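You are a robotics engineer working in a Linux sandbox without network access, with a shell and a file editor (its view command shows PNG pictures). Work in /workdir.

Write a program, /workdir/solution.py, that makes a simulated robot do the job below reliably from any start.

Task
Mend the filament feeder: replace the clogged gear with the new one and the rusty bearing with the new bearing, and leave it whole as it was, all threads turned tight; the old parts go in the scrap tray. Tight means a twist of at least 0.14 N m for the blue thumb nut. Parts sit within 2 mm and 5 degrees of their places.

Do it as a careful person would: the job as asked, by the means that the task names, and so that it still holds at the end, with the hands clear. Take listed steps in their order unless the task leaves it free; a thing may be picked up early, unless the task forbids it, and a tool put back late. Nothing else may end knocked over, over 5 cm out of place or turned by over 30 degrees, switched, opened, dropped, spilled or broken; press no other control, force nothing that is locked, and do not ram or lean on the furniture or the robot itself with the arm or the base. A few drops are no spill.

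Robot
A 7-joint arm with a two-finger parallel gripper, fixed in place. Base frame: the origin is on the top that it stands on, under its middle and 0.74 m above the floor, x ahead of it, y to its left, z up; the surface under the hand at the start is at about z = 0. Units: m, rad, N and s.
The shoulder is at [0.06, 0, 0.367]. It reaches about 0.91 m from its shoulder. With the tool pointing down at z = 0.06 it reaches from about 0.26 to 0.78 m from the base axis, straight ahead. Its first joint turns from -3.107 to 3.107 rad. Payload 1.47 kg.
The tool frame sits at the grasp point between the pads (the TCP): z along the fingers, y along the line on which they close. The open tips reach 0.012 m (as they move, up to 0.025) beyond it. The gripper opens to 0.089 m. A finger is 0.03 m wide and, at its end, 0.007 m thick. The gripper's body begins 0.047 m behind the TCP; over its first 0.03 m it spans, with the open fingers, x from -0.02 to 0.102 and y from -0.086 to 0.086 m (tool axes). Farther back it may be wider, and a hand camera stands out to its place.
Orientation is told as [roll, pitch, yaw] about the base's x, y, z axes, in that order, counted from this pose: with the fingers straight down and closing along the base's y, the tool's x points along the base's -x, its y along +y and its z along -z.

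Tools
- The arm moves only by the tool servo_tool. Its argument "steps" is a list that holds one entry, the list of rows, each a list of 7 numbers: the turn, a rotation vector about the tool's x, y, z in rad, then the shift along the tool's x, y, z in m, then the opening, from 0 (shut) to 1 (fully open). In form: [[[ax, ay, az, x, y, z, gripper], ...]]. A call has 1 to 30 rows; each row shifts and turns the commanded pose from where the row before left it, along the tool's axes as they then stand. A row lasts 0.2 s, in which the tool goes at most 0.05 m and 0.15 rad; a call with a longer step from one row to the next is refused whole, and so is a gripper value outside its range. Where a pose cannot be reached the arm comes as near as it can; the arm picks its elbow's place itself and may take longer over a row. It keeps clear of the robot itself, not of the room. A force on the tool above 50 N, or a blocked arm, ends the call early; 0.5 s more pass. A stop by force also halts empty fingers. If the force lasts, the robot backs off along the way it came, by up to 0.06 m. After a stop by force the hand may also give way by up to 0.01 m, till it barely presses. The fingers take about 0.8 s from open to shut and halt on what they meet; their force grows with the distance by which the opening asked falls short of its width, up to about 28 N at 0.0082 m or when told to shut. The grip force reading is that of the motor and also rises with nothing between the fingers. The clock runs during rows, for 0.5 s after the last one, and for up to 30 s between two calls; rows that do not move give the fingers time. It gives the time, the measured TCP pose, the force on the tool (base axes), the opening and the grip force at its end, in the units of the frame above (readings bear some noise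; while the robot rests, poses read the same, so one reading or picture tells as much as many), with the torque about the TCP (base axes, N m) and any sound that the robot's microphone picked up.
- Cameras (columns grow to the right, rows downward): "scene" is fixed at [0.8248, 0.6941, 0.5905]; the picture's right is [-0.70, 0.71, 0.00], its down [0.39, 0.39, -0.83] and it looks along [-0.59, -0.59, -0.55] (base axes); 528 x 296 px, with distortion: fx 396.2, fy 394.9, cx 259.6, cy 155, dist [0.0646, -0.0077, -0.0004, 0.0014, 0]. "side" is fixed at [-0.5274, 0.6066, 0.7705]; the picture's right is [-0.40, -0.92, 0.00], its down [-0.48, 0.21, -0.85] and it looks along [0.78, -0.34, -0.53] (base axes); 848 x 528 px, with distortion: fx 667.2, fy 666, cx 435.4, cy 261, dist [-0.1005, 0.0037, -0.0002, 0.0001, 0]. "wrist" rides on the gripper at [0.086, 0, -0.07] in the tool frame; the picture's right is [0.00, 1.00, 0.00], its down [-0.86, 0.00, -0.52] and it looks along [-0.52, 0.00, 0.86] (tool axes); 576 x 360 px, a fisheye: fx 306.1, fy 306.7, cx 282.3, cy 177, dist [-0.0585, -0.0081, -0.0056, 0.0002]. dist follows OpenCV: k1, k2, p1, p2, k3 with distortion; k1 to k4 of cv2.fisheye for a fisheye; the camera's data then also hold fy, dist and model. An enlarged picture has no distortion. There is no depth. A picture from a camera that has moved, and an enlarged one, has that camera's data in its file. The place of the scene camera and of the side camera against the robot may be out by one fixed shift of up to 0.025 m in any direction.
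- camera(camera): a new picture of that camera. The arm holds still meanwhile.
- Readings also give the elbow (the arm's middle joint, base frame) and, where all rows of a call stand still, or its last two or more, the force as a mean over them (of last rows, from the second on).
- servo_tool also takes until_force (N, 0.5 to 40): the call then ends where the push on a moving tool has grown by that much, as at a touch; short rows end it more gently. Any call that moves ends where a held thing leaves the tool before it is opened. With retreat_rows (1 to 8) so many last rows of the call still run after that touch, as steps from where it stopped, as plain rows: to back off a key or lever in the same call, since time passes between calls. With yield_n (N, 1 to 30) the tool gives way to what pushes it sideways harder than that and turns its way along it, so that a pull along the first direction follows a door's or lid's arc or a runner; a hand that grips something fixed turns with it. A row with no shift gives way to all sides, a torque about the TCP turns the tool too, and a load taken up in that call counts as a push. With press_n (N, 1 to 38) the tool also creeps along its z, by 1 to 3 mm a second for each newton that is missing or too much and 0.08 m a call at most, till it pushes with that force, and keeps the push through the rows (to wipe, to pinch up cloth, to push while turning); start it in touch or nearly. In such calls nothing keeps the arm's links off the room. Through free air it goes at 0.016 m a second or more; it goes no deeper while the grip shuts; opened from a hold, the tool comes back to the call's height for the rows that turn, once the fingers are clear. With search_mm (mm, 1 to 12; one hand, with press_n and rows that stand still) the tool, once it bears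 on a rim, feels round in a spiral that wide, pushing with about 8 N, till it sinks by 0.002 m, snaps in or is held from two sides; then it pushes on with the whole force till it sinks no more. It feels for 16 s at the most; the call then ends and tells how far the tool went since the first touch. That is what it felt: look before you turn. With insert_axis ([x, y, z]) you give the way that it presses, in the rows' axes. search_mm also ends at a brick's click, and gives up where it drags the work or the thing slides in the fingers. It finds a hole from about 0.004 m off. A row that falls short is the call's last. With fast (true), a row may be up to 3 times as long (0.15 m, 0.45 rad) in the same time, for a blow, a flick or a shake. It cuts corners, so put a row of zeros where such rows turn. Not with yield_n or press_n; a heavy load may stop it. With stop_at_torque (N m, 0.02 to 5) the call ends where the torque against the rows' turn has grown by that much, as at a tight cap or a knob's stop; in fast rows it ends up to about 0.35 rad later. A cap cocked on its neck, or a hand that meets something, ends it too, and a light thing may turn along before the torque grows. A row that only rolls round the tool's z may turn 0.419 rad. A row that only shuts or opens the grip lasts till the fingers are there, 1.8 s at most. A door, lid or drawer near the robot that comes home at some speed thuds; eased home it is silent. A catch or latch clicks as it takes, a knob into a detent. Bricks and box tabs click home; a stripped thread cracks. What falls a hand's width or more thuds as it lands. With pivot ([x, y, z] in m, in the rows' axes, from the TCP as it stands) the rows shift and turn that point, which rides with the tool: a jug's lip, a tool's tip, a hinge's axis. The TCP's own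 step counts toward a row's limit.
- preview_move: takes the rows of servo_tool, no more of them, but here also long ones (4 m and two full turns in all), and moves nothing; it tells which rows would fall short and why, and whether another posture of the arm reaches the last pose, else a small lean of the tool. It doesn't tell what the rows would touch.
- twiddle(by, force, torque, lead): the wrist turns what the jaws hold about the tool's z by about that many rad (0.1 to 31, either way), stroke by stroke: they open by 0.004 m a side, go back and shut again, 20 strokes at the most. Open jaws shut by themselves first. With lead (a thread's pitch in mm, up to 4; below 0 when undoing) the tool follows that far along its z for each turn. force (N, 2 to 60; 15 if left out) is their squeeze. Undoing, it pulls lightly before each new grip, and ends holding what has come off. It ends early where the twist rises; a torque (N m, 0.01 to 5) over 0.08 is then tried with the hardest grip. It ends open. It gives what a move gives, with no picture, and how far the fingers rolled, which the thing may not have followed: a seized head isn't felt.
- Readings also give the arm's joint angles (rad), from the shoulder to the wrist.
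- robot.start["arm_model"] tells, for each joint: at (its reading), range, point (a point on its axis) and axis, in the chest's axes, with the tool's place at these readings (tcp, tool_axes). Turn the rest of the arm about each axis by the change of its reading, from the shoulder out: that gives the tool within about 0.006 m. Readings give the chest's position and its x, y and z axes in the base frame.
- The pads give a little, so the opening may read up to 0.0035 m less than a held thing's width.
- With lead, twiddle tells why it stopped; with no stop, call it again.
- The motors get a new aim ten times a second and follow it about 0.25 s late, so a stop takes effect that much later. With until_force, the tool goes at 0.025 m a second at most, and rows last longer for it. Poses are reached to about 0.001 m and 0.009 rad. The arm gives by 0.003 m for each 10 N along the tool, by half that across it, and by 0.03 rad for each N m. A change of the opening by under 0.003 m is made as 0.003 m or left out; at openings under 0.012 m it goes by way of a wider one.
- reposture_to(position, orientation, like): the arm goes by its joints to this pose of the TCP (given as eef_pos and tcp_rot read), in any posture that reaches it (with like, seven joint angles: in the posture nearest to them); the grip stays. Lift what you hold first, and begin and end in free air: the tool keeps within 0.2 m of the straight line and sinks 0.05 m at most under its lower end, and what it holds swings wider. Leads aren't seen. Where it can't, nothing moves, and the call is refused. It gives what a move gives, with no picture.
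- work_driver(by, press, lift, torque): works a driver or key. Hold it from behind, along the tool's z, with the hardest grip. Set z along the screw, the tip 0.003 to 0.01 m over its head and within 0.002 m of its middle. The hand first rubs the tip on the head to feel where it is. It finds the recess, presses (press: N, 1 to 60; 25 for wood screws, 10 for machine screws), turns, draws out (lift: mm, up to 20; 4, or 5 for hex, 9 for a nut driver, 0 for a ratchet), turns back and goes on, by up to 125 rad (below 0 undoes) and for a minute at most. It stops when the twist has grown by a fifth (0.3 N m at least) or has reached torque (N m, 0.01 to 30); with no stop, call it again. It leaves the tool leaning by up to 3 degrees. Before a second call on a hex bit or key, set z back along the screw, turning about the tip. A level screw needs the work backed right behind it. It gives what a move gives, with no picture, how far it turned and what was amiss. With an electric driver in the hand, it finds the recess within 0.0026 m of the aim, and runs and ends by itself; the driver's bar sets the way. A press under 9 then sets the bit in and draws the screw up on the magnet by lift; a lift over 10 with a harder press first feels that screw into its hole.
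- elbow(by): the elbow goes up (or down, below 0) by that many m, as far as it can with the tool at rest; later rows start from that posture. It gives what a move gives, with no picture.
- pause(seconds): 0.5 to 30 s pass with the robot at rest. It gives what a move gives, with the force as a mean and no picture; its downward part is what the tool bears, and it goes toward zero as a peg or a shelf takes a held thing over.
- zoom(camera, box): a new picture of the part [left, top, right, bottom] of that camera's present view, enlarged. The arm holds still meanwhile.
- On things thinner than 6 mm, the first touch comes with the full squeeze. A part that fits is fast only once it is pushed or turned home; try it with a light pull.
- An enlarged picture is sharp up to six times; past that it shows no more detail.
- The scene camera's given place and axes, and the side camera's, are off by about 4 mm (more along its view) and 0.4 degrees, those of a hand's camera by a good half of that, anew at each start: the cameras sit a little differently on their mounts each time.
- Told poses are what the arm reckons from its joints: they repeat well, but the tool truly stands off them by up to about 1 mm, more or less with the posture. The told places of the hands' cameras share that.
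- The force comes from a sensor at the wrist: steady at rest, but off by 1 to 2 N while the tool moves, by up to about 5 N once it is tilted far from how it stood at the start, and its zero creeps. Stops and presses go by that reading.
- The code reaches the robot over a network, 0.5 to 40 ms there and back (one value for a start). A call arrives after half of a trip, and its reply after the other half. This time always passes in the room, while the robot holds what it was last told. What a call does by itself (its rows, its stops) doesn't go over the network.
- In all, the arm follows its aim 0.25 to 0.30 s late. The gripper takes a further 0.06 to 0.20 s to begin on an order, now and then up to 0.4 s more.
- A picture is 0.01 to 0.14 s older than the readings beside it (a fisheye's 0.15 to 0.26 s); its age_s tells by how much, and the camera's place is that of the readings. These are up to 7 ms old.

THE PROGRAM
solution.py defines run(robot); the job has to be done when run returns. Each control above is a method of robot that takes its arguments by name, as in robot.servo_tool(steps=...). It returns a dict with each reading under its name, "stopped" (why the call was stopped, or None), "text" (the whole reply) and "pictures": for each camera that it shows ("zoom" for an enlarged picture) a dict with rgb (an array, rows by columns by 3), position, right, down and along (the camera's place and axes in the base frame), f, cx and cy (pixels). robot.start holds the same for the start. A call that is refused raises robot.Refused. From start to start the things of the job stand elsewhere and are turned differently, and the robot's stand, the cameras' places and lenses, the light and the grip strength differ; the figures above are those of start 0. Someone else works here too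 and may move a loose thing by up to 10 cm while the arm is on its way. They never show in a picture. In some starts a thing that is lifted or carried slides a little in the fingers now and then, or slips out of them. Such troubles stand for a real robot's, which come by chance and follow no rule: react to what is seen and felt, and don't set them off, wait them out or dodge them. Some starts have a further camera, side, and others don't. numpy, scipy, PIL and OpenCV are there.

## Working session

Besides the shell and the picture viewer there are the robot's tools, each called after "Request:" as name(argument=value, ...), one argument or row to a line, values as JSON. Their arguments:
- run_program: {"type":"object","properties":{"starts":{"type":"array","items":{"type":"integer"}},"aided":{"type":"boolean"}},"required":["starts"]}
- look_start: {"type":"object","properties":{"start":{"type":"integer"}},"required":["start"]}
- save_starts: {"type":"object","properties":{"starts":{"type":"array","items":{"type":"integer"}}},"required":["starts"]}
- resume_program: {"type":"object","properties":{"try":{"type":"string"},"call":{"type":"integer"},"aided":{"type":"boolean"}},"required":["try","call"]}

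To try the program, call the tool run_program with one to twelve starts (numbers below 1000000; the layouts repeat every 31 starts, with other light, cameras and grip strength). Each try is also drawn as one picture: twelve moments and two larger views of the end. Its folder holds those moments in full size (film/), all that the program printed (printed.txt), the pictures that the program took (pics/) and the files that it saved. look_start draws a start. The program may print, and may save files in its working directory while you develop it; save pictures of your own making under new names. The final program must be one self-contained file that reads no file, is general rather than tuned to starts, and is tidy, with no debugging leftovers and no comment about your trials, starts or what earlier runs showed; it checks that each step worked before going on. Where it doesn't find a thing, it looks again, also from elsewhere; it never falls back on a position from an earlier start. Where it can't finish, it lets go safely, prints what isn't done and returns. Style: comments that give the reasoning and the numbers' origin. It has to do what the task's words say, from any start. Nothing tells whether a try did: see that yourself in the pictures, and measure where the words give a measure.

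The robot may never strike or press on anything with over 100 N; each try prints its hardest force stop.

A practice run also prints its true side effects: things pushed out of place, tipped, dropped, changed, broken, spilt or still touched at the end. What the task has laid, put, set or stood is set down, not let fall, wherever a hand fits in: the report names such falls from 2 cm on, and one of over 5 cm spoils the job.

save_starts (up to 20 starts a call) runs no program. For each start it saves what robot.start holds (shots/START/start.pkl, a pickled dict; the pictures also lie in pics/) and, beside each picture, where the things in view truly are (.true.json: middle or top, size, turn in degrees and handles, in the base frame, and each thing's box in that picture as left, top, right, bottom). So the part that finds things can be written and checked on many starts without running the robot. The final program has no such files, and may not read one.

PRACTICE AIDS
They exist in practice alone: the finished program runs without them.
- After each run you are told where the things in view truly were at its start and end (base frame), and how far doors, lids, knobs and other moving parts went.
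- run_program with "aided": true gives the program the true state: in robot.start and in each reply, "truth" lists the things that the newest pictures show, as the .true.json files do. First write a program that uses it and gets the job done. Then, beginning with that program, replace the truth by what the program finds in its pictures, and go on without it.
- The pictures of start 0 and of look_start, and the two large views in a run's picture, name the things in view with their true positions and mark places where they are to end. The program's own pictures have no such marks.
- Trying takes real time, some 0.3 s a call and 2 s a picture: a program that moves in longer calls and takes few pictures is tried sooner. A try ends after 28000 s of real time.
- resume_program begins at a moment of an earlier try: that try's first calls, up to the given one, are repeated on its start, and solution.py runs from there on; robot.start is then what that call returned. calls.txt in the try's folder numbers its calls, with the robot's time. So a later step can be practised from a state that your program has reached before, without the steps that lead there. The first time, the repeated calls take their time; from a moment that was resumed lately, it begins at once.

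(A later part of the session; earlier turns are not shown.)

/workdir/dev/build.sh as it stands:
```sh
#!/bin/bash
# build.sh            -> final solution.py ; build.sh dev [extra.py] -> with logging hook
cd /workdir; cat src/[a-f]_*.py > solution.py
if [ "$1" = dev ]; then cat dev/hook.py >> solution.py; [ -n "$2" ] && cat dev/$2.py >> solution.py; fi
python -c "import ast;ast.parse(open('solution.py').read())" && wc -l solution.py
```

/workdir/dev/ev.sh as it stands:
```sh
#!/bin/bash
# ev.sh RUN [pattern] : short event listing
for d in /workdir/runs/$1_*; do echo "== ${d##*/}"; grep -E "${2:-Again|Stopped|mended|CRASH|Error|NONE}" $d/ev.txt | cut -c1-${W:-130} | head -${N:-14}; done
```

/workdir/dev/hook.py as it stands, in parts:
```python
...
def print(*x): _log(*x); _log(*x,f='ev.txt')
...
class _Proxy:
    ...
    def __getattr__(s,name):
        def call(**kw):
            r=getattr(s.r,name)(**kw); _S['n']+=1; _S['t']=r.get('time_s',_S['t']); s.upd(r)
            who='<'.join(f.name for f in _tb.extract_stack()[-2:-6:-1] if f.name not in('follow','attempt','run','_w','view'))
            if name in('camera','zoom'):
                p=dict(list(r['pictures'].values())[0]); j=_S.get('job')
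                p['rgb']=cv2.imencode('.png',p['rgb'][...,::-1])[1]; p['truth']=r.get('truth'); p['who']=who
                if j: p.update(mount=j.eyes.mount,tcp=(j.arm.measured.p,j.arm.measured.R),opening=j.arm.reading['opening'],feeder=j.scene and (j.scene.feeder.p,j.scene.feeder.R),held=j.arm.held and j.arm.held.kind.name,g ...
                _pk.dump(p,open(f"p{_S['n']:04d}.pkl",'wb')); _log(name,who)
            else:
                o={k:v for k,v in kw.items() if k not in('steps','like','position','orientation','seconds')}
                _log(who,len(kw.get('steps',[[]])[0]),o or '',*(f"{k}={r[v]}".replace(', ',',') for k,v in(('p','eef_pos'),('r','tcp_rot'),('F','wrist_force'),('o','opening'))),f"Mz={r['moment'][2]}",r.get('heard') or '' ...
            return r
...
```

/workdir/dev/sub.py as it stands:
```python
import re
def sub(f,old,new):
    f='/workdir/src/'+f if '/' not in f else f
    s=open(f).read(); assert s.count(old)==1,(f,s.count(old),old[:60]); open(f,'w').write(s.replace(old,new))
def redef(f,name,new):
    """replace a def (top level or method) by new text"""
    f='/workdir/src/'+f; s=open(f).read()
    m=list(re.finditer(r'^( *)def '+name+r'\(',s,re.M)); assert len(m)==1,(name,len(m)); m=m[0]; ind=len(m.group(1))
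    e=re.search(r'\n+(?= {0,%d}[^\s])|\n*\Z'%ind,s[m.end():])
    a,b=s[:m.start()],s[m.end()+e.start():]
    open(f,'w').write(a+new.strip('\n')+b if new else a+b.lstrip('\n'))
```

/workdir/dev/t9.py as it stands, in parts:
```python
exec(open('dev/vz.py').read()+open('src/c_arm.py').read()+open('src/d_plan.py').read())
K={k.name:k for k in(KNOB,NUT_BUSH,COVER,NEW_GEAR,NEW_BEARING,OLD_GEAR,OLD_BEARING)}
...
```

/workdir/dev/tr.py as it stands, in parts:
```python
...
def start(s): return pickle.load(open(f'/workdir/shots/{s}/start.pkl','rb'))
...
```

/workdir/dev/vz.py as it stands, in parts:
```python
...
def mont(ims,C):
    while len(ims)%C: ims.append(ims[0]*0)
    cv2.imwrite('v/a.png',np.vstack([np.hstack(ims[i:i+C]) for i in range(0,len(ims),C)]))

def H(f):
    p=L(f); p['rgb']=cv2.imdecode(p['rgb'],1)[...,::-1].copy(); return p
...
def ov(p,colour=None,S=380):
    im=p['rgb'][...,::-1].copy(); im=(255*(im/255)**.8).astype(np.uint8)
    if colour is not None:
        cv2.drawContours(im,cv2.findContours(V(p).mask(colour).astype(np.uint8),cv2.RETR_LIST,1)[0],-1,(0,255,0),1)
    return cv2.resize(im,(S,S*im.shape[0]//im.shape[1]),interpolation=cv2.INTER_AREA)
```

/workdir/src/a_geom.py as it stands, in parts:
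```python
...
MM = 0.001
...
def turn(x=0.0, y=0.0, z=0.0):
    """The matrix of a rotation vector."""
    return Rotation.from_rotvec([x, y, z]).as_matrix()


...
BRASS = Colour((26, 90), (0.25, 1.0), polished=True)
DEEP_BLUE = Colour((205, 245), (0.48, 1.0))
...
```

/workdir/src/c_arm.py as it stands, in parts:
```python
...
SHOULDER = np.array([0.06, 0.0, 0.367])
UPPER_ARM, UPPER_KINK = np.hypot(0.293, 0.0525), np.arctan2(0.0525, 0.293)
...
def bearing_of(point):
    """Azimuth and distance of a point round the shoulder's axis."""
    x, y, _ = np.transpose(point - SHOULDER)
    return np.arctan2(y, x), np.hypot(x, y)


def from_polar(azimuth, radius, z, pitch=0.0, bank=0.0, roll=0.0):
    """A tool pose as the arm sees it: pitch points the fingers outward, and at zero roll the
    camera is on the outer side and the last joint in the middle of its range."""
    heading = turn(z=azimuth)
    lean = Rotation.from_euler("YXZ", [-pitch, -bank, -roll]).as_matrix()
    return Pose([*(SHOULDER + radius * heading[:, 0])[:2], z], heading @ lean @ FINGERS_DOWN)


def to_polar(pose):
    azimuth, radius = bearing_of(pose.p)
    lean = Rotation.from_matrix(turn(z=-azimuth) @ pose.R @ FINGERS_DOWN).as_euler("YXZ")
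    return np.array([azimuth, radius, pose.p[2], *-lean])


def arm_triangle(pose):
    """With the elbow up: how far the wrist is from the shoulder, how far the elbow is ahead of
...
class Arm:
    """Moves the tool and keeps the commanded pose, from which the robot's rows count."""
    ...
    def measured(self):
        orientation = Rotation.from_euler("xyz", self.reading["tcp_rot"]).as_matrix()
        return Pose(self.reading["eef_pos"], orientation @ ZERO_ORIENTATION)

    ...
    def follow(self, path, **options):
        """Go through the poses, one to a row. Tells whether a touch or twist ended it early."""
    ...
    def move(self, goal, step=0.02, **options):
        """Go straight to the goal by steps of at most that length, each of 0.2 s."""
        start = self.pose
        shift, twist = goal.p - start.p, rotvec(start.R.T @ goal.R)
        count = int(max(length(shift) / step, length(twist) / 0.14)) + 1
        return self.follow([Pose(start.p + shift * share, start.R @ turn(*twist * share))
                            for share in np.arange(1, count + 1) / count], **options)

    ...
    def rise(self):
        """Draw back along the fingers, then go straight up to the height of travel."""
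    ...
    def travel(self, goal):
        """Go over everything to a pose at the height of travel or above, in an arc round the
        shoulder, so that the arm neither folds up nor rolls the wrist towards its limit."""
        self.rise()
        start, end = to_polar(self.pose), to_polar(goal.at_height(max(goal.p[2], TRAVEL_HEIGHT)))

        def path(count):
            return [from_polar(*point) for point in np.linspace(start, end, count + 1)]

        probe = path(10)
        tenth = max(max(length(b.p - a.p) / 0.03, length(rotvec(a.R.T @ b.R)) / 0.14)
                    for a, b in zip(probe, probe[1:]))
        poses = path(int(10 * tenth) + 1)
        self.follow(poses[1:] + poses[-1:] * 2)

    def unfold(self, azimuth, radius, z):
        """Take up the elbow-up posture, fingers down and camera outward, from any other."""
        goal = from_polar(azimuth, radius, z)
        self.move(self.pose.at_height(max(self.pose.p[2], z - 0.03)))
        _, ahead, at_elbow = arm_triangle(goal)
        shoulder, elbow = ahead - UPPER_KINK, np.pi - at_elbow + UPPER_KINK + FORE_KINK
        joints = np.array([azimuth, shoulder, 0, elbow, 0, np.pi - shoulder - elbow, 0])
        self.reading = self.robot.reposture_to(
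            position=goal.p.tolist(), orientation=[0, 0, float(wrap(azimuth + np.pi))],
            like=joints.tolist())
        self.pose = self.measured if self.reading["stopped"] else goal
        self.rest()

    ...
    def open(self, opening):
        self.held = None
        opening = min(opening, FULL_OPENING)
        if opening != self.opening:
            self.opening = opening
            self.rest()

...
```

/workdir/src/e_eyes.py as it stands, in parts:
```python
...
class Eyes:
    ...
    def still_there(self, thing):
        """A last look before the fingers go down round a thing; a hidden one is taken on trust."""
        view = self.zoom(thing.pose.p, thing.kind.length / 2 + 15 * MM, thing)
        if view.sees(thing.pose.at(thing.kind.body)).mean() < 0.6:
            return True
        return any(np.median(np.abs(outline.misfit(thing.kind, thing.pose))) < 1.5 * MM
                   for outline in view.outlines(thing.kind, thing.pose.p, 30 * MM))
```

```bash
cd /workdir && grep -E "^\[(33[0-6]) " runs/024_start13/log.txt | cut -c1-200; echo;  grep -E "^\[(21[7-9]|22[0-9]|23[0-4]) " runs/024_start11/log.txt | grep -v "camera\|zoom" | cut -c1-200; echo; grep -E "^\[(33[4-9]|34[0-9]|35[0-7]) " runs/024_start0/log.txt | grep "locate\|measure \|choose\|still" | cut -c1-200; python - <<'EOF'
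exec(open('dev/vz.py').read())
ims=[ov(H(f'runs/024_start{s}/p{n:04d}.pkl'),c,250) for s,n,c in ((11,234,DEEP_BLUE),(0,349,BRASS),(0,386,BRASS),(0,401,BRASS),(0,333,BRASS))]
mont(ims,5)
a=cv2.imread('v/a.png');b=cv2.imread('runs/024_start13/film.png')[600:,:1250];cv2.imwrite('v/a.png',np.vstack([a,b]))
EOF
```

```text
[330 475s] move<set_down<scrap 19 {'until_force': 2.5} p=[0.1765,0.2437,0.0309] r=[0.001,0.0,-2.098] F=[0.9,0.5,0.8] o=0.0141 Mz=0.0   row 16: the force on the tool changed by as much as was ask
[331 476s] move<set_down<scrap 1  p=[0.1765,0.2437,0.0309] r=[0.001,0.0,-2.098] F=[0.9,0.3,1.0] o=0.0141 Mz=0.0  
[332 477s] rest<open<set_down 1  p=[0.1765,0.2437,0.0308] r=[0.001,0.0,-2.098] F=[0.7,0.4,0.7] o=0.0239 Mz=0.0  
[333 479s] move<rise<set_down 6  p=[0.1762,0.2445,0.1457] r=[-0.004,0.002,-2.096] F=[0.9,0.4,0.6] o=0.0239 Mz=-0.02  
[334 480s] rest<open<go 1  p=[0.1763,0.2443,0.1454] r=[-0.004,0.0,-2.096] F=[0.8,0.4,0.4] o=0.0888 Mz=-0.02  
[335 482s] travel<go<shows_in_tray 7  p=[0.1763,0.2425,0.1436] r=[0.009,-0.011,-1.614] F=[0.7,0.4,0.5] o=0.0888 Mz=-0.02   row 5: the arm was blocked (forearm on something outside); 
[335 482s] Again: stopped in row 5: the arm was blocked (forearm on something outside); the commanded pose is now the measured one.
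[336 483s] travel<go<shows_in_tray 4  p=[0.1768,0.2422,0.1432] r=[0.012,-0.014,-1.529] F=[0.8,0.3,0.3] o=0.0888 Mz=-0.02   row 3: the arm was blocked (forearm on something outside); 
[336 483s] Again: stopped in row 3: the arm was blocked (forearm on something outside); the commanded pose is now the measured one.

[217 301s] move<rise<take 3  p=[0.3829,0.134,0.1491] r=[-0.004,-0.002,-0.748] F=[-0.1,0.0,-0.2] o=0.022 Mz=0.0  
[218 302s] rest<rise<take 1  p=[0.3827,0.1339,0.1488] r=[-0.004,-0.002,-0.748] F=[-0.2,-0.1,-0.3] o=0.022 Mz=0.0  
[219 303s] rest<put_on_table<lay_aside 1  p=[0.3826,0.1339,0.1488] r=[-0.004,-0.002,-0.748] F=[-0.3,-0.2,-0.3] o=0.022 Mz=0.0  
[220 303s] choose thumb nut [ 0.377  0.032 -0.    -0.    -0.205] 0.032 0.0s
[221 306s] travel<put_on_table<lay_aside 14  p=[0.3751,0.2067,0.1451] r=[0.0,0.0,-2.36] F=[-0.3,0.1,-0.1] o=0.0 Mz=0.01 thud  row 14: the held thing left the tool; the commanded pose is
[221 306s] Again: the thumb nut left the fingers.
[222 307s] rest<open<withdraw 1  p=[0.375,0.2067,0.1451] r=[0.0,0.0,-2.36] F=[-0.1,-0.1,0.1] o=0.0081 Mz=0.01  
[223 308s] rest<open<go 1  p=[0.375,0.2067,0.145] r=[0.0,0.0,-2.36] F=[-0.2,-0.2,0.0] o=0.0884 Mz=0.01  
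[224 310s] travel<go<measure 5  p=[0.375,0.2069,0.1449] r=[0.001,0.0,-1.963] F=[0.0,-0.3,-0.1] o=0.0887 Mz=0.0  
[227 312s] travel<go<measure 11  p=[0.3748,0.2069,0.145] r=[0.0,0.0,3.122] F=[-0.1,-0.2,0.0] o=0.0884 Mz=0.01  
[229 312s] locate thumb nut 2 [0.3739 0.2018 0.0065] misfit 0.25 cut [0.0, 0.0] tilt 0/0 err [-0.1 -1.2 -0.5]
[229 312s] measure thumb nut [0.375 0.207 0.007] tilt 0/0 err [-0.1 -1.2 -0.5]
[229 312s] choose thumb nut [ 0.373  0.027 -0.    -0.    -0.301] 0.036 0.0s
[230 315s] travel<pick_up<take 9  p=[0.3738,0.2017,0.1453] r=[0.0,0.0,-2.271] F=[0.0,-0.1,-0.2] o=0.0887 Mz=0.01  
[231 317s] rest<open<pick_up 1  p=[0.3738,0.2017,0.1453] r=[0.0,0.0,-2.271] F=[0.0,-0.2,-0.1] o=0.0357 Mz=0.01  
[232 321s] move<lower<pick_up 21 {'until_force': 5} p=[0.374,0.2015,0.061] r=[0.0,0.0,-2.271] F=[-0.1,-0.1,0.0] o=0.0357 Mz=0.01  
[233 322s] rest<lower<pick_up 1  p=[0.3739,0.2016,0.0612] r=[0.0,0.0,-2.271] F=[-0.1,0.0,0.1] o=0.0357 Mz=0.0  
[234 322s] Again: the thumb nut is no longer where it was.

[335 498s] locate new gear 1 [ 0.4009  0.2552 -0.001 ] misfit 0.17 cut [0.0] tilt 11/0 err [-4.1 -7.8 -9. ]
[335 498s] locate new gear 1 [ 0.68    0.0542 -0.1689] misfit 0.54 cut [0.3] tilt 70/0 err [ 275.  -208.8 -176.9]
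[336 500s] travel<go<measure 7  p=[0.4005,0.2544,0.1439] r=[0.003,-0.002,-1.897] F=[-0.2,-0.6,-1.5] o=0.0889 Mz=0.02  
[339 503s] travel<go<measure 11  p=[0.4008,0.254,0.1444] r=[0.0,-0.004,-3.099] F=[-0.5,-0.8,-1.2] o=0.0889 Mz=0.02  
[341 503s] locate new gear 2 [0.4043 0.2638 0.0075] misfit 0.23 cut [0.0, 0.0] tilt 0/0 err [-0.7  0.8 -0.5]
[341 503s] measure new gear [ 0.401  0.255 -0.001] tilt 0/0 err [-0.7  0.8 -0.5]
[341 503s] choose new gear [ 0.434  0.027 -0.    -0.    -0.044] 0.028 0.0s
[349 515s] zoom zoom<still_there<pick_up
[352 520s] travel<go<measure 6  p=[0.404,0.2629,0.1436] r=[0.002,-0.002,-1.892] F=[-0.4,-0.6,-1.5] o=0.0889 Mz=0.02  
[355 523s] travel<go<measure 11  p=[0.4041,0.2634,0.1439] r=[-0.002,-0.002,-3.086] F=[-0.4,-0.7,-1.3] o=0.0889 Mz=0.02  
[357 523s] measure new gear [0.404 0.264 0.008] NONE
```

View /workdir/v/a.png

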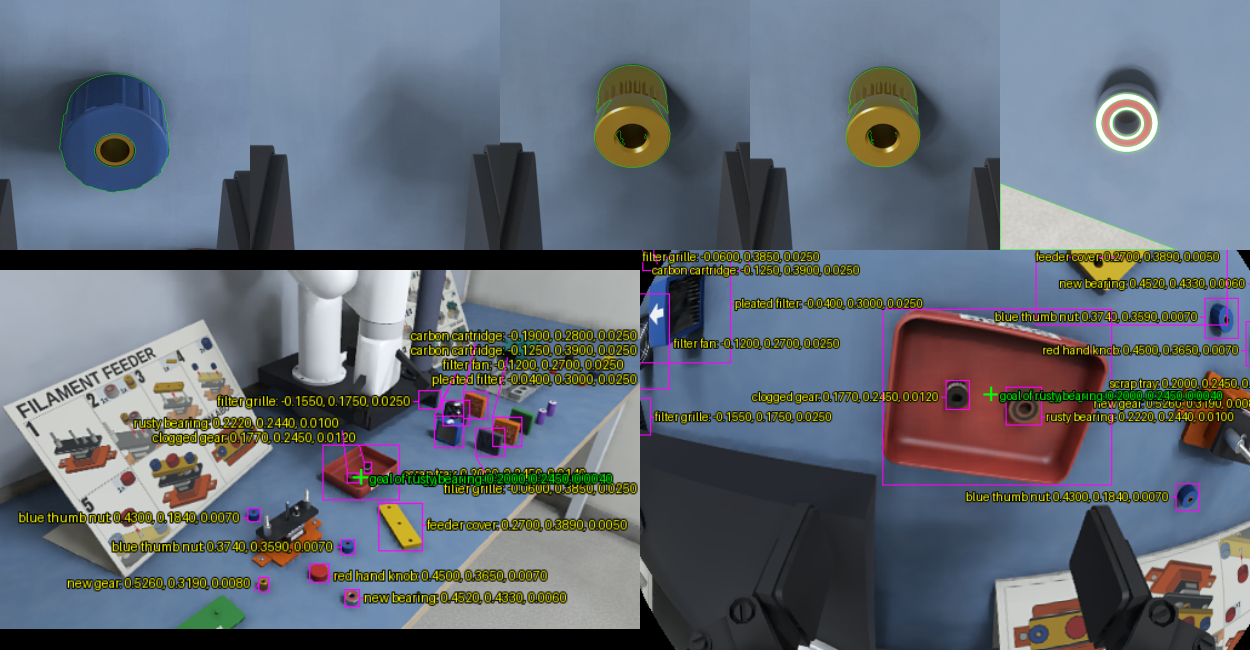

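```bash
cd /workdir && python - <<'EOF'
import sys;sys.path.insert(0,'dev')
from sub import *
sub('e_eyes.py','thing.pose))) < 1.5 * MM','thing.pose))) < 1.5')
sub('/workdir/dev/hook.py','''f"Mz={r['moment'][2]}",''','''f"Mz={r['moment'][2]}",'e=%d,%d'%tuple(1000*(turn(z=-bearing_of(np.array(r['eef_pos']))[0])@(r['elbow']-SHOULDER))[:2]),''')
EOF
cat > dev/x1.py <<'EOF'
def _main(robot):
    arm=Arm(robot); az=to_polar(arm.pose)[0]
    def rep(t): r=arm.reading; print(t,'elbow',r['elbow'],(1000*(turn(z=-bearing_of(np.array(r['eef_pos']))[0])@(r['elbow']-SHOULDER))[:2]).round(),'pred',round(1000*UPPER_ARM*np.sin(arm_triangle(arm.pose)[1])),r['joint angles'])
    rep('start')
    for r,roll in[(.34,0),(.34,-.6),(.34,.6),(.34,0),(.34,1.9),(.34,0),(.34,-1.9),(.34,0),(.45,0),(.45,2),(.45,-2),(.45,0),(.3,0),(.3,-.6),(.3,.6),(.3,0)]:
        arm.travel(from_polar(az,r,.145,roll=roll));rep((r,roll))
    for i in range(3): arm.follow([arm.pose]*20);rep('wait')
    try:
        arm.move(from_polar(az,.21,.145),.002)
    except Retry as e: print(e)
    rep(to_polar(arm.measured)[1])
EOF
dev/build.sh dev x1
```

```text
1522 solution.py
```

Request:
resume_program(
  try="024_start13",
  call=334,
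)

```text
start 13: the program ran to its end; ended at 545 s after 21 calls; force stops 0; side effects: none; picture: runs/025_start13/film.png
truly, at the start (base frame, m): new gear middle [0.526, 0.319, 0.008], turned 180.0 degrees; new bearing middle [0.452, 0.433, 0.006], turned 175.0 degrees; feeder cover middle [0.43, 0.275, 0.072], turned -180.0 degrees; blue thumb nut middle [0.475, 0.275, 0.082], turned -180.0 degrees; blue thumb nut middle [0.385, 0.275, 0.082], turned -180.0 degrees; red hand knob middle [0.43, 0.275, 0.085], turned -180.0 degrees; feeder scrap top [0.2, 0.245, 0.004], turned -180.0 degrees; leaflet middle [0.483, 0.004, 0.133], turned -165.0 degrees; scrap tray middle [0.2, 0.245, 0.014], turned -180.0 degrees; spares block middle [0.63, 0.315, 0.006], turned -180.0 degrees
truly, at the end (base frame, m): new gear middle [0.526, 0.319, 0.008], turned 180.0 degrees; new bearing middle [0.452, 0.433, 0.006], turned 175.0 degrees; feeder cover middle [0.27, 0.389, 0.005], turned -120.0 degrees; blue thumb nut middle [0.374, 0.359, 0.007], turned 85.0 degrees; blue thumb nut middle [0.43, 0.184, 0.007], turned -172.0 degrees; red hand knob middle [0.45, 0.365, 0.007], turned -144.0 degrees; clogged gear middle [0.177, 0.245, 0.012], turned -120.0 degrees; rusty bearing middle [0.222, 0.244, 0.01], turned -120.0 degrees; feeder scrap top [0.2, 0.245, 0.004], turned 180.0 degrees; scrap tray middle [0.2, 0.245, 0.014], turned 180.0 degrees; pleated filter middle [-0.04, 0.3, 0.025], turned -178.0 degrees; filter grille middle [-0.06, 0.385, 0.025], turned -177.0 degrees; filter fan middle [-0.12, 0.27, 0.025], turned 178.0 degrees; carbon cartridge middle [-0.125, 0.39, 0.025], turned -175.0 degrees; filter grille middle [-0.155, 0.175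, 0.025], turned -176.0 degrees; leaflet middle [0.483, 0.004, 0.133], turned -165.0 degrees
```

```bash
cd /workdir && cut -d' ' -f3- runs/025_start13/ev.txt | cut -c1-170
```

```text
start elbow [0.1682, -0.0892, 0.63] [ -34. -136.] pred -29 [-1.042, 0.532, 1.969, 2.892, -0.855, 0.665, 0.675]
(0.34, 0) elbow [0.1698, -0.011, 0.643] [  37. -104.] pred 40 [-0.592, 0.349, 1.621, 2.677, -0.677, 0.59, 0.497]
(0.34, -0.6) elbow [0.203, -0.0279, 0.6269] [  36. -141.] pred 40 [-0.564, 0.483, 1.583, 2.656, -0.846, 0.679, 0.016]
(0.34, 0.6) elbow [0.1399, 0.006, 0.654] [ 40. -70.] pred 40 [-0.639, 0.23, 1.693, 2.693, -0.475, 0.531, 0.948]
(0.34, 0) elbow [0.1701, -0.01, 0.644] [  38. -104.] pred 40 [-0.588, 0.346, 1.62, 2.676, -0.667, 0.59, 0.49]
(0.34, 1.9) elbow [0.1069, 0.0221, 0.6601] [ 40. -33.] pred 40 [-0.84, 0.113, 1.927, 2.712, -0.244, 0.478, 2.077]
(0.34, 0) elbow [0.1679, -0.0099, 0.6441] [  37. -102.] pred 40 [-0.6, 0.34, 1.628, 2.681, -0.658, 0.578, 0.478]
(0.34, -1.9) elbow [0.2569, -0.0589, 0.5829] [  32. -203.] pred 40 [-0.548, 0.744, 1.571, 2.625, -1.079, 0.878, -1.127]
(0.34, 0) elbow [0.167, -0.0082, 0.645] [  39. -100.] pred 40 [-0.586, 0.335, 1.62, 2.676, -0.648, 0.586, 0.475]
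(0.45, 0) elbow [0.2251, 0.0569, 0.6078] [ 122. -125.] pred 123 [0.07, 0.524, 1.059, 2.271, -0.717, 0.737, 0.513]
(0.45, 2) elbow [0.169, 0.084, 0.6308] [123. -62.] pred 123 [0.408, 0.332, 0.707, 2.306, -0.384, 0.616, 2.281]
(0.45, -2) elbow [0.2908, 0.0211, 0.5538] [ 118. -199.] pred 123 [-0.129, 0.836, 1.312, 2.239, -1.056, 0.97, -1.272]
(0.45, 0) elbow [0.2271, 0.0559, 0.607] [ 122. -127.] pred 123 [0.059, 0.531, 1.07, 2.271, -0.728, 0.74, 0.522]
(0.3, 0) elbow [0.1622, -0.0482, 0.6421] [   0. -113.] pred 3 [-0.899, 0.408, 1.885, 2.806, -0.744, 0.602, 0.536]
(0.3, -0.6) elbow [0.19, -0.0629, 0.6269] [  -1. -144.] pred 3 [-0.817, 0.517, 1.787, 2.787, -0.881, 0.681, 0.035]
(0.3, 0.6) elbow [0.1423, -0.0371, 0.6511] [  2. -90.] pred 3 [-0.988, 0.335, 1.991, 2.819, -0.618, 0.552, 1.045]
(0.3, 0) elbow [0.1651, -0.05, 0.641] [  -0. -116.] pred 3 [-0.89, 0.421, 1.871, 2.806, -0.761, 0.606, 0.545]
wait elbow [0.1651, -0.05, 0.641] [  -0. -116.] pred 3 [-0.89, 0.419, 1.873, 2.806, -0.761, 0.606, 0.545]
wait elbow [0.1651, -0.05, 0.641] [  -0. -116.] pred 3 [-0.89, 0.419, 1.873, 2.806, -0.761, 0.606, 0.545]
wait elbow [0.1651, -0.05, 0.641] [  -0. -116.] pred 3 [-0.89, 0.419, 1.873, 2.806, -0.761, 0.606, 0.545]
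stopped in row 1: the arm was blocked (forearm on something outside); the commanded pose is now the measured one
0.29999496662444186 elbow [0.2708, -0.1101, 0.546] [  -8. -238.] pred 3 [-0.702, 0.93, 1.67, 2.744, -1.213, 1.028, 0.845]
```

```bash
cd /workdir && cat > dev/x1.py <<'EOF'
def _main(robot):
    arm=Arm(robot); az=to_polar(arm.pose)[0]
    def rep(t): r=arm.reading; print(t,'ey',r['elbow'][1],(1000*(turn(z=-bearing_of(np.array(r['eef_pos']))[0])@(r['elbow']-SHOULDER))[:2]).round(),np.round(r['joint angles'],2),((arm.measured.p-arm.pose.p)*1000).round(1))
    def up():
        arm.reading=robot.elbow(by=.2);rep('up')
    arm.travel(from_polar(az,.36,.145));rep('start');up();print(arm.reading['text'][:200].replace('\n',' | '));up()
    for r,roll in[(.34,-.6),(.34,.6),(.34,2.2),(.34,0),(.34,-2.2),(.34,0),(.3,0),(.3,-.6),(.3,.6),(.3,0)]:
        arm.travel(from_polar(az,r,.145,roll=roll));rep((r,roll))
    up()
    for r in(.28,.27,.26,.25,.24,.23,.22,.21):
        try: arm.move(from_polar(az,r,.145),.002)
        except Retry as e: print(e);rep(r);break
        rep(r)
EOF
dev/build.sh dev x1
```

```text
1524 solution.py
```

Request:
resume_program(
  try="024_start13",
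  call=334,
)

```text
start 13: the program ran to its end; ended at 523 s after 19 calls; force stops 0; side effects: none; picture: runs/026_start13/film.png
truly, at the start (base frame, m): new gear middle [0.526, 0.319, 0.008], turned 180.0 degrees; new bearing middle [0.452, 0.433, 0.006], turned 175.0 degrees; feeder cover middle [0.43, 0.275, 0.072], turned -180.0 degrees; blue thumb nut middle [0.475, 0.275, 0.082], turned -180.0 degrees; blue thumb nut middle [0.385, 0.275, 0.082], turned -180.0 degrees; red hand knob middle [0.43, 0.275, 0.085], turned -180.0 degrees; feeder scrap top [0.2, 0.245, 0.004], turned -180.0 degrees; leaflet middle [0.483, 0.004, 0.133], turned -165.0 degrees; scrap tray middle [0.2, 0.245, 0.014], turned -180.0 degrees; spares block middle [0.63, 0.315, 0.006], turned -180.0 degrees
truly, at the end (base frame, m): new gear middle [0.526, 0.319, 0.008], turned 180.0 degrees; new bearing middle [0.452, 0.433, 0.006], turned 175.0 degrees; feeder cover middle [0.27, 0.389, 0.005], turned -120.0 degrees; blue thumb nut middle [0.374, 0.359, 0.007], turned 85.0 degrees; blue thumb nut middle [0.43, 0.184, 0.007], turned -172.0 degrees; red hand knob middle [0.45, 0.365, 0.007], turned -144.0 degrees; clogged gear middle [0.177, 0.245, 0.012], turned -120.0 degrees; rusty bearing middle [0.222, 0.244, 0.01], turned -120.0 degrees; feeder scrap top [0.2, 0.245, 0.004], turned 180.0 degrees; scrap tray middle [0.2, 0.245, 0.014], turned 180.0 degrees; pleated filter middle [-0.04, 0.3, 0.025], turned -178.0 degrees; filter grille middle [-0.06, 0.385, 0.025], turned -177.0 degrees; filter fan middle [-0.12, 0.27, 0.025], turned 178.0 degrees; filter grille middle [-0.155, 0.175, 0.025], turned -176.0 degrees; carbon cartridge middle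 [-0.125, 0.39, 0.025], turned -175.0 degrees; carbon cartridge middle [-0.19, 0.28, 0.025], turned 177.0 degrees
```

```bash
cd /workdir && cut -d' ' -f2- runs/026_start13/ev.txt | cut -c1-220
```

```text
482s] start ey 0.007 [ 55. -99.] [-0.42  0.33  1.47  2.61 -0.64  0.59  0.47] [ 0.1 -0.3  0.3]
483s] up ey 0.039 [ 56. -28.] [-0.31  0.09  1.41  2.64 -0.21  0.49  0.16] [-0.2 -0.4  0.2]
483s] time_s: 483.1 | eef_pos: [0.2144, 0.3247, 0.1452] | tcp_rot: [0.007, 0.0, -2.016] | wrist_force: [0.9, 0.3, 0.6] | moment: [-0.05, 0.13, -0.01] | opening: 0.0888 | finger_force: 0.1 | joint angles: [-0.312, 0.091, 
484s] up ey 0.039 [ 56. -27.] [-0.31  0.09  1.41  2.64 -0.21  0.49  0.16] [-0.2 -0.5  0.1]
486s] (0.34, -0.6) ey 0.006 [ 39. -69.] [-0.64  0.23  1.7   2.7  -0.48  0.52 -0.25] [ 0.2 -0.1 -0.4]
489s] (0.34, 0.6) ey 0.022 [ 41. -34.] [-0.81  0.12  1.9   2.71 -0.25  0.49  0.78] [ 0.4 -0.1 -0.2]
492s] (0.34, 2.2) ey 0.0261 [ 40. -23.] [-0.96  0.09  2.06  2.71 -0.17  0.48  2.33] [ 0.2 -0.4  0. ]
496s] (0.34, 0) ey 0.0161 [ 39. -46.] [-0.75  0.15  1.82  2.71 -0.32  0.49  0.24] [-0.1 -0.3 -0.1]
500s] (0.34, -2.2) ey -0.0391 [  34. -163.] [-0.56  0.57  1.57  2.64 -0.93  0.74 -1.53] [ 0.  -0.5 -0.2]
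504s] (0.34, 0) ey 0.016 [ 40. -46.] [-0.73  0.15  1.8   2.7  -0.32  0.5   0.24] [ 0.4 -0.4 -0.4]
506s] (0.3, 0) ey -0.0352 [  2. -85.] [-1.01  0.32  2.01  2.82 -0.59  0.55  0.42] [ 0.1 -0.2 -0.4]
508s] (0.3, -0.6) ey -0.046 [   0. -107.] [-0.92  0.39  1.91  2.81 -0.71  0.59 -0.09] [ 0.1 -0.1 -0.1]
511s] (0.3, 0.6) ey -0.0292 [  1. -70.] [-1.11  0.28  2.13  2.83 -0.5   0.51  0.96] [ 0.1 -0.2 -0.4]
512s] (0.3, 0) ey -0.034 [  2. -84.] [-1.02  0.32  2.02  2.82 -0.58  0.54  0.41] [ 0.3 -0.2 -0.6]
514s] up ey -0.0249 [  3. -64.] [-1.14  0.26  2.17  2.83 -0.46  0.51  0.33] [ 0.2 -0.1 -0.5]
516s] 0.28 ey -0.0499 [-18. -78.] [-1.22  0.34  2.22  2.89 -0.56  0.53  0.39] [-0.3  0.  -0.1]
518s] 0.27 ey -0.065 [-32. -85.] [-1.27  0.39  2.24  2.92 -0.6   0.55  0.42] [-0.1 -0.5  0.1]
519s] 0.26 ey -0.075 [-42. -86.] [-1.33  0.42  2.29  2.95 -0.61  0.56  0.42] [ 0.4 -0.3  0.1]
521s] 0.25 ey -0.089 [-55. -91.] [-1.37  0.46  2.31  2.99 -0.65  0.58  0.44] [-0.1 -0.9 -0.2]
523s] stopped in row 5: the arm was blocked (forearm on something outside); the commanded pose is now the measured one
523s] 0.24 ey -0.0931 [-60. -91.] [-1.38  0.48  2.33  3.   -0.67  0.59  0.45] [0. 0. 0.]
```

```bash
cd /workdir
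python - <<'EOF'
import pickle
s=pickle.load(open('shots/13/start.pkl','rb'));m=s['arm_model']
for j in m['joints']: print(j['range'],end=' ')
EOF
grep -n "def ik" -A22 dev/lib.py | head -40
cat > dev/x1.py <<'EOF'
def _main(robot):
    arm=Arm(robot); az=to_polar(arm.pose)[0]
    def rep(t): r=arm.reading; print(t,'ey',r['elbow'][1],(1000*(turn(z=-bearing_of(np.array(r['eef_pos']))[0])@(r['elbow']-SHOULDER))[:2]).round(),np.round(r['joint angles'],2),((arm.measured.p-arm.pose.p)*1000).round(1))
    arm.travel(from_polar(az,.36,.19));rep('start')
    arm.unfold(.64,.46,.19);rep('unf')
    for r,roll in[(.46,0),(.46,-1),(.46,-1.5),(.46,-2),(.46,0),(.46,1.5),(.46,2),(.46,0)]:
        arm.travel(from_polar(.64,r,.145,roll=roll));rep((r,roll))
    arm.travel(from_polar(az,.28,.145));rep('in')
    arm.travel(from_polar(.64,.46,.19));rep('out')
    arm.unfold(az,.28,.19);rep('unf')
    for r,roll in[(.28,0),(.28,-.6),(.28,.6),(.28,0),(.25,0),(.23,0),(.3,0),(.4,0),(.5,0)]:
        arm.move(from_polar(az,r,.145,roll=roll),.005 if r<.27 else .02);rep((r,roll))
EOF
dev/build.sh dev x1
```

```text
93:def ik(p,yaw):
94-    d=np.array(p)-[0.06,0,0.367]; az=np.arctan2(d[1],d[0]); r=np.hypot(d[0],d[1])-0.076; z=d[2]+0.247
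95-    L1,L2=np.hypot(.293,.0525),np.hypot(.3425,.0775); D=min(np.hypot(r,z),L1+L2-1e-4)
96-    q2=np.arctan2(r,z)-np.arccos((L1**2+D**2-L2**2)/(2*L1*D))-np.arctan2(.0525,.293)
97-    inner=np.arccos((L1**2+L2**2-D**2)/(2*L1*L2))
98-    q4=np.pi-(inner-np.arctan2(.0525,.293)-np.arctan2(.0775,.3425))
99-    return [az,q2,0,q4,0,np.pi-q2-q4,wrap(az-yaw+np.pi)]
100-
101-def stroke(a,P,yaw,an,w,pitch=1e-3,**kw):
102-    n=int(np.ceil(abs(an)/0.419))
103-    return a.servo([[0,0,an/n,0,0,pitch*an/n/2/np.pi,w/0.089]]*n,'turn' if pitch else 'goto',**kw)
1523 solution.pyTraceback (most recent call last):
  File "<stdin>", line 3, in <module>
KeyError: 'joints'
```

Request:
resume_program(
  try="024_start13",
  call=334,
)

```text
start 13: the program ran to its end; ended at 530 s after 26 calls; force stops 0; side effects: none; picture: runs/027_start13/film.png
truly, at the start (base frame, m): new gear middle [0.526, 0.319, 0.008], turned 180.0 degrees; new bearing middle [0.452, 0.433, 0.006], turned 175.0 degrees; feeder cover middle [0.43, 0.275, 0.072], turned -180.0 degrees; blue thumb nut middle [0.475, 0.275, 0.082], turned -180.0 degrees; blue thumb nut middle [0.385, 0.275, 0.082], turned -180.0 degrees; red hand knob middle [0.43, 0.275, 0.085], turned -180.0 degrees; feeder scrap top [0.2, 0.245, 0.004], turned -180.0 degrees; leaflet middle [0.483, 0.004, 0.133], turned -165.0 degrees; scrap tray middle [0.2, 0.245, 0.014], turned -180.0 degrees; spares block middle [0.63, 0.315, 0.006], turned -180.0 degrees
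truly, at the end (base frame, m): new gear middle [0.526, 0.319, 0.008], turned 180.0 degrees; new bearing middle [0.452, 0.433, 0.006], turned 175.0 degrees; feeder cover middle [0.27, 0.389, 0.005], turned -120.0 degrees; blue thumb nut middle [0.374, 0.359, 0.007], turned 85.0 degrees; blue thumb nut middle [0.43, 0.184, 0.007], turned -172.0 degrees; red hand knob middle [0.45, 0.365, 0.007], turned -144.0 degrees; clogged gear middle [0.177, 0.245, 0.012], turned -120.0 degrees; rusty bearing middle [0.222, 0.244, 0.01], turned -120.0 degrees; feeder scrap top [0.2, 0.245, 0.004], turned 180.0 degrees; scrap tray middle [0.2, 0.245, 0.014], turned 180.0 degrees; filter grille middle [-0.06, 0.385, 0.025], turned -177.0 degrees; spares block middle [0.63, 0.315, 0.006], turned -180.0 degrees; carbon cartridge middle [-0.125, 0.39, 0.025], turned -175.0 degrees
```

```bash
cd /workdir && cut -d' ' -f2- runs/027_start13/ev.txt | cut -c1-160
```

```text
482s] start ey -0.037 [  19. -125.] [-0.71  0.45  1.81  2.58 -0.64  0.79  0.49] [ 0.  -0.5  0.3]
486s] unf ey 0.0609 [103.  -0.] [ 0.63  0.18  0.02  2.26 -0.01  0.71  0.01] [ 0.2 -0.2 -0.2]
488s] (0.46, 0) ey 0.0769 [131.  -2.] [ 0.62  0.28  0.02  2.28 -0.02  0.59  0.01] [ 0.1  0.3 -0.3]
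490s] (0.46, -1) ey 0.0671 [131. -14.] [ 0.46  0.28  0.18  2.28 -0.1   0.59 -0.92] [ 0.   0.4 -0.3]
492s] (0.46, -1.5) ey 0.0609 [130. -21.] [ 0.38  0.29  0.26  2.28 -0.13  0.59 -1.4 ] [ 0.2  0.7 -0.1]
494s] (0.46, -2) ey 0.0551 [130. -28.] [ 0.29  0.29  0.35  2.28 -0.18  0.59 -1.87] [-0.5  0.2  0.1]
498s] (0.46, 0) ey 0.074 [131.  -5.] [ 0.57  0.28  0.06  2.28 -0.03  0.58  0.02] [ 0.2 -0.1 -0.3]
501s] (0.46, 1.5) ey 0.091 [130.  16.] [ 0.84  0.28 -0.2   2.28  0.1   0.58  1.42] [-0.2  0.2 -0.6]
503s] (0.46, 2) ey 0.0961 [130.  23.] [ 0.92  0.29 -0.27  2.28  0.14  0.59  1.9 ] [-0.4 -0.3 -0.1]
507s] (0.46, 0) ey 0.0749 [131.  -4.] [ 0.59  0.28  0.05  2.28 -0.03  0.58  0.02] [-0.1 -0.2 -0.2]
510s] in ey -0.0082 [-19.  21.] [ 0.87 -0.25  0.3   2.92  0.16  0.46 -0.1 ] [-0.1 -0.2  0.1]
512s] out ey 0.0578 [103.  -4.] [ 0.55  0.18  0.09  2.26 -0.03  0.71  0.02] [ 0.2  0.2 -0.1]
516s] unf ey -0.0619 [-71.   4.] [ 1.1  -0.42  0.03  2.89  0.02  0.67 -0.01] [ 0.3 -0.7 -0.2]
517s] (0.28, 0) ey -0.0141 [-17.   3.] [ 1.09 -0.24  0.04  2.92  0.02  0.46 -0.01] [ 0.2 -0.5 -0.5]
518s] (0.28, -0.6) ey -0.0169 [-17.  -4.] [ 1.17 -0.24 -0.05  2.92 -0.03  0.46 -0.58] [-0.1 -0.3 -0.4]
521s] (0.28, 0.6) ey -0.0111 [-18.  12.] [ 0.98 -0.24  0.18  2.92  0.09  0.46  0.54] [-0.2 -0.1  0. ]
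522s] (0.28, 0) ey -0.014 [-18.   6.] [ 1.06 -0.24  0.08  2.92  0.04  0.46 -0.04] [-0.   0.2 -0.1]
524s] (0.25, 0) ey -0.0461 [-52.   3.] [ 1.1  -0.36  0.03  3.02  0.02  0.48 -0.02] [ 0.1 -0.1 -0.2]
526s] (0.23, 0) ey -0.0721 [-81.   3.] [ 1.11 -0.45  0.03  3.09  0.03  0.51 -0.02] [-0.2 -0.3  0.1]
527s] (0.3, 0) ey 0.0041 [3. 3.] [ 1.09 -0.17  0.04  2.85  0.02  0.46 -0.02] [ 0.1 -0.3  0. ]
529s] (0.4, 0) ey 0.079 [88. -2.] [ 1.07  0.12  0.06  2.5  -0.01  0.52  0.01] [-0.3  0.5 -0.5]
530s] (0.5, 0) ey 0.1391 [157.  -6.] [ 1.07  0.38  0.06  2.12 -0.04  0.64  0.02] [-0.4  0.3 -0.1]
```

```bash
cd /workdir && python - <<'EOF'
import sys;sys.path.insert(0,'dev')
from sub import *
sub('c_arm.py','''        self.rise()
        start, end = to_polar''','''        self.rise()
        if abs(self.reading["joint angles"][2]) > 0.6:      # the elbow has crept off to one side
            azimuth, radius = bearing_of(self.pose.p)
            self.unfold(azimuth, min(radius, 0.66), max(self.pose.p[2], 0.16))
        start, end = to_polar''')
sub('c_arm.py','''max(self.pose.p[2], z - 0.03)))''','''max(self.pose.p[2], z)))''')
EOF
grep -n "unfold" src/*.py | cut -c1-140; dev/build.sh dev
```

```text
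src/c_arm.py:177:            self.unfold(azimuth, min(radius, 0.66), max(self.pose.p[2], 0.16))
src/c_arm.py:189:    def unfold(self, azimuth, radius, z):
src/e_eyes.py:71:        self.arm.unfold(azimuth, np.clip(radius + 0.03, 0.42, 0.55), 0.38)
1514 solution.py
```

Request:
run_program(
  starts=[0,11,13],
  aided=true,
)

```text
start 0: the program ran to its end; ended at 2609 s after 2148 calls; force stops 4, the hardest at 68 N; side effects: none; picture: runs/028_start0/film.png
truly, at the start (base frame, m): new gear middle [0.405, 0.263, 0.008], turned 177.0 degrees; new bearing middle [0.455, 0.369, 0.006], turned -163.0 degrees; feeder cover middle [0.38, 0.175, 0.072], turned 180.0 degrees; blue thumb nut middle [0.425, 0.175, 0.082], turned 180.0 degrees; blue thumb nut middle [0.335, 0.175, 0.082], turned 180.0 degrees; red hand knob middle [0.38, 0.175, 0.085], turned 180.0 degrees; feeder scrap top [0.265, 0.128, 0.004], turned -60.0 degrees; leaflet middle [0.393, -0.111, 0.133], turned -168.0 degrees; scrap tray middle [0.265, 0.128, 0.014], turned -60.0 degrees; spares block middle [0.58, 0.215, 0.006], turned 180.0 degrees
truly, at the end (base frame, m): new gear middle [0.38, 0.175, 0.057], turned 137.0 degrees; new bearing middle [0.36, 0.175, 0.057], turned -68.0 degrees; feeder cover middle [0.381, 0.176, 0.071], turned 180.0 degrees; blue thumb nut middle [0.425, 0.175, 0.083], turned -147.0 degrees; blue thumb nut middle [0.335, 0.175, 0.082], turned -179.0 degrees; red hand knob middle [0.38, 0.175, 0.085], turned 155.0 degrees; clogged gear middle [0.294, 0.119, 0.012], turned -171.0 degrees; rusty bearing middle [0.272, 0.158, 0.01], turned -135.0 degrees; feeder scrap top [0.265, 0.128, 0.004], turned -60.0 degrees; scrap tray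 middle [0.265, 0.128, 0.014], turned -60.0 degrees; leaflet middle [0.393, -0.111, 0.133], turned -168.0 degrees; spares block middle [0.58, 0.215, 0.006], turned 180.0 degrees; pleated filter middle [-0.09, 0.2, 0.025], turned -178.0 degrees

start 11: the program ran to its end; ended at 2197 s after 1757 calls; force stops 5, the hardest at 102 N; side effects: none; picture: runs/028_start11/film.png
truly, at the start (base frame, m): new gear middle [0.301, 0.2, 0.008], turned 174.0 degrees; new bearing middle [0.414, 0.145, 0.009], turned -132.0 degrees; feeder cover middle [0.35, 0.103, 0.072], turned 45.0 degrees; blue thumb nut middle [0.318, 0.071, 0.082], turned 45.0 degrees; blue thumb nut middle [0.382, 0.134, 0.082], turned 45.0 degrees; red hand knob middle [0.35, 0.103, 0.085], turned 45.0 degrees; feeder scrap top [0.491, 0.286, 0.004], turned 45.0 degrees; scrap tray middle [0.491, 0.286, 0.014], turned 45.0 degrees; spares block middle [0.237, -0.067, 0.006], turned 45.0 degrees; leaflet middle [0.225, 0.412, 0.133], turned 35.0 degrees
truly, at the end (base frame, m): new gear middle [0.35, 0.103, 0.057], turned 178.0 degrees; new bearing middle [0.364, 0.116, 0.057], turned -66.0 degrees; feeder cover middle [0.351, 0.103, 0.071], turned 45.0 degrees; blue thumb nut middle [0.318, 0.071, 0.083], turned 87.0 degrees; blue thumb nut middle [0.382, 0.134, 0.082], turned 49.0 degrees; red hand knob middle [0.35, 0.103, 0.085], turned 4.0 degrees; clogged gear middle [0.507, 0.301, 0.012], turned 30.0 degrees; rusty bearing middle [0.475, 0.269, 0.01], turned 30.0 degrees; feeder scrap top [0.491, 0.286, 0.004], turned 45.0 degrees; scrap tray middle [0.491, 0.286, 0.014], turned 45.0 degrees; pleated filter middle [0.7, 0.417, 0.025], turned 47.0 degrees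; filter grille middle [0.774, 0.371, 0.025], turned 48.0 degrees; leaflet middle [0.225, 0.412, 0.133], turned 35.0 degrees; filter fan middle [0.735, 0.495, 0.025], turned 43.0 degrees; carbon cartridge middle [0.824, 0.414, 0.025], turned 50.0 degrees; filter grille middle [0.693, 0.587, 0.025], turned 49.0 degrees

start 13: the program ran to its end; ended at 1312 s after 971 calls; force stops 0; side effects: none; picture: runs/028_start13/film.png
truly, at the start (base frame, m): new gear middle [0.526, 0.319, 0.008], turned 180.0 degrees; new bearing middle [0.452, 0.433, 0.006], turned 175.0 degrees; feeder cover middle [0.43, 0.275, 0.072], turned -180.0 degrees; blue thumb nut middle [0.475, 0.275, 0.082], turned -180.0 degrees; blue thumb nut middle [0.385, 0.275, 0.082], turned -180.0 degrees; red hand knob middle [0.43, 0.275, 0.085], turned -180.0 degrees; feeder scrap top [0.2, 0.245, 0.004], turned -180.0 degrees; leaflet middle [0.483, 0.004, 0.133], turned -165.0 degrees; scrap tray middle [0.2, 0.245, 0.014], turned -180.0 degrees; spares block middle [0.63, 0.315, 0.006], turned -180.0 degrees
truly, at the end (base frame, m): new gear middle [0.43, 0.275, 0.057], turned 150.0 degrees; new bearing middle [0.41, 0.275, 0.057], turned 115.0 degrees; feeder cover middle [0.431, 0.275, 0.071], turned 179.0 degrees; blue thumb nut middle [0.475, 0.275, 0.083], turned -156.0 degrees; blue thumb nut middle [0.385, 0.275, 0.082], turned -175.0 degrees; red hand knob middle [0.43, 0.275, 0.085], turned 175.0 degrees; clogged gear middle [0.178, 0.26, 0.012], turned -120.0 degrees; rusty bearing middle [0.221, 0.243, 0.01], turned -120.0 degrees; feeder scrap top [0.2, 0.245, 0.004], turned 180.0 degrees; scrap tray middle [0.2, 0.245, 0.014], turned 180.0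 degrees; pleated filter middle [-0.04, 0.3, 0.025], turned -178.0 degrees; filter grille middle [-0.06, 0.385, 0.025], turned -177.0 degrees; filter fan middle [-0.12, 0.27, 0.025], turned 178.0 degrees; carbon cartridge middle [-0.125, 0.39, 0.025], turned -175.0 degrees; filter grille middle [-0.155, 0.175, 0.025], turned -176.0 degrees; carbon cartridge middle [-0.19, 0.28, 0.025], turned 177.0 degrees
```

```bash
cd /workdir && N=10 W=110 dev/ev.sh 028
```

```text
== 028_start0
[152 196s] Again: the thumb nut left the fingers.
[431 635s] Again: stopped in row 7: the force on the tool passed its limit at 68 N (the readings are from afte
[462 701s] Again: stopped in row 5: the force on the tool passed its limit at 65 N (the readings are from afte
[496 771s] Again: stopped in row 4: the force on the tool passed its limit at 50 N (the readings are from afte
[528 843s] Again: stopped in row 7: the force on the tool passed its limit at 56 N (the readings are from afte
[2148 2609s] The feeder is mended and the old parts are in the scrap tray.
== 028_start11
[157 203s] Again: the thumb nut left the fingers.
[430 622s] Again: stopped in row 8: the force on the tool passed its limit at 50 N (the readings are from afte
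[456 679s] Again: stopped in row 10: the force on the tool passed its limit at 58 N (the readings are from aft
[491 748s] Again: stopped in row 3: the force on the tool passed its limit at 102 N (the readings are from aft
[521 806s] Again: stopped in row 4: the force on the tool passed its limit at 64 N (the readings are from afte
[608 950s] Again: the thumb nut left the fingers.
[1685 2096s] Again: stopped in row 10: the force on the tool passed its limit at 65 N (the readings are from a
[1700 2119s] Again: something is in the way of the hand.
[1757 2197s] The feeder is mended and the old parts are in the scrap tray.
== 028_start13
[971 1312s] The feeder is mended and the old parts are in the scrap tray.
```

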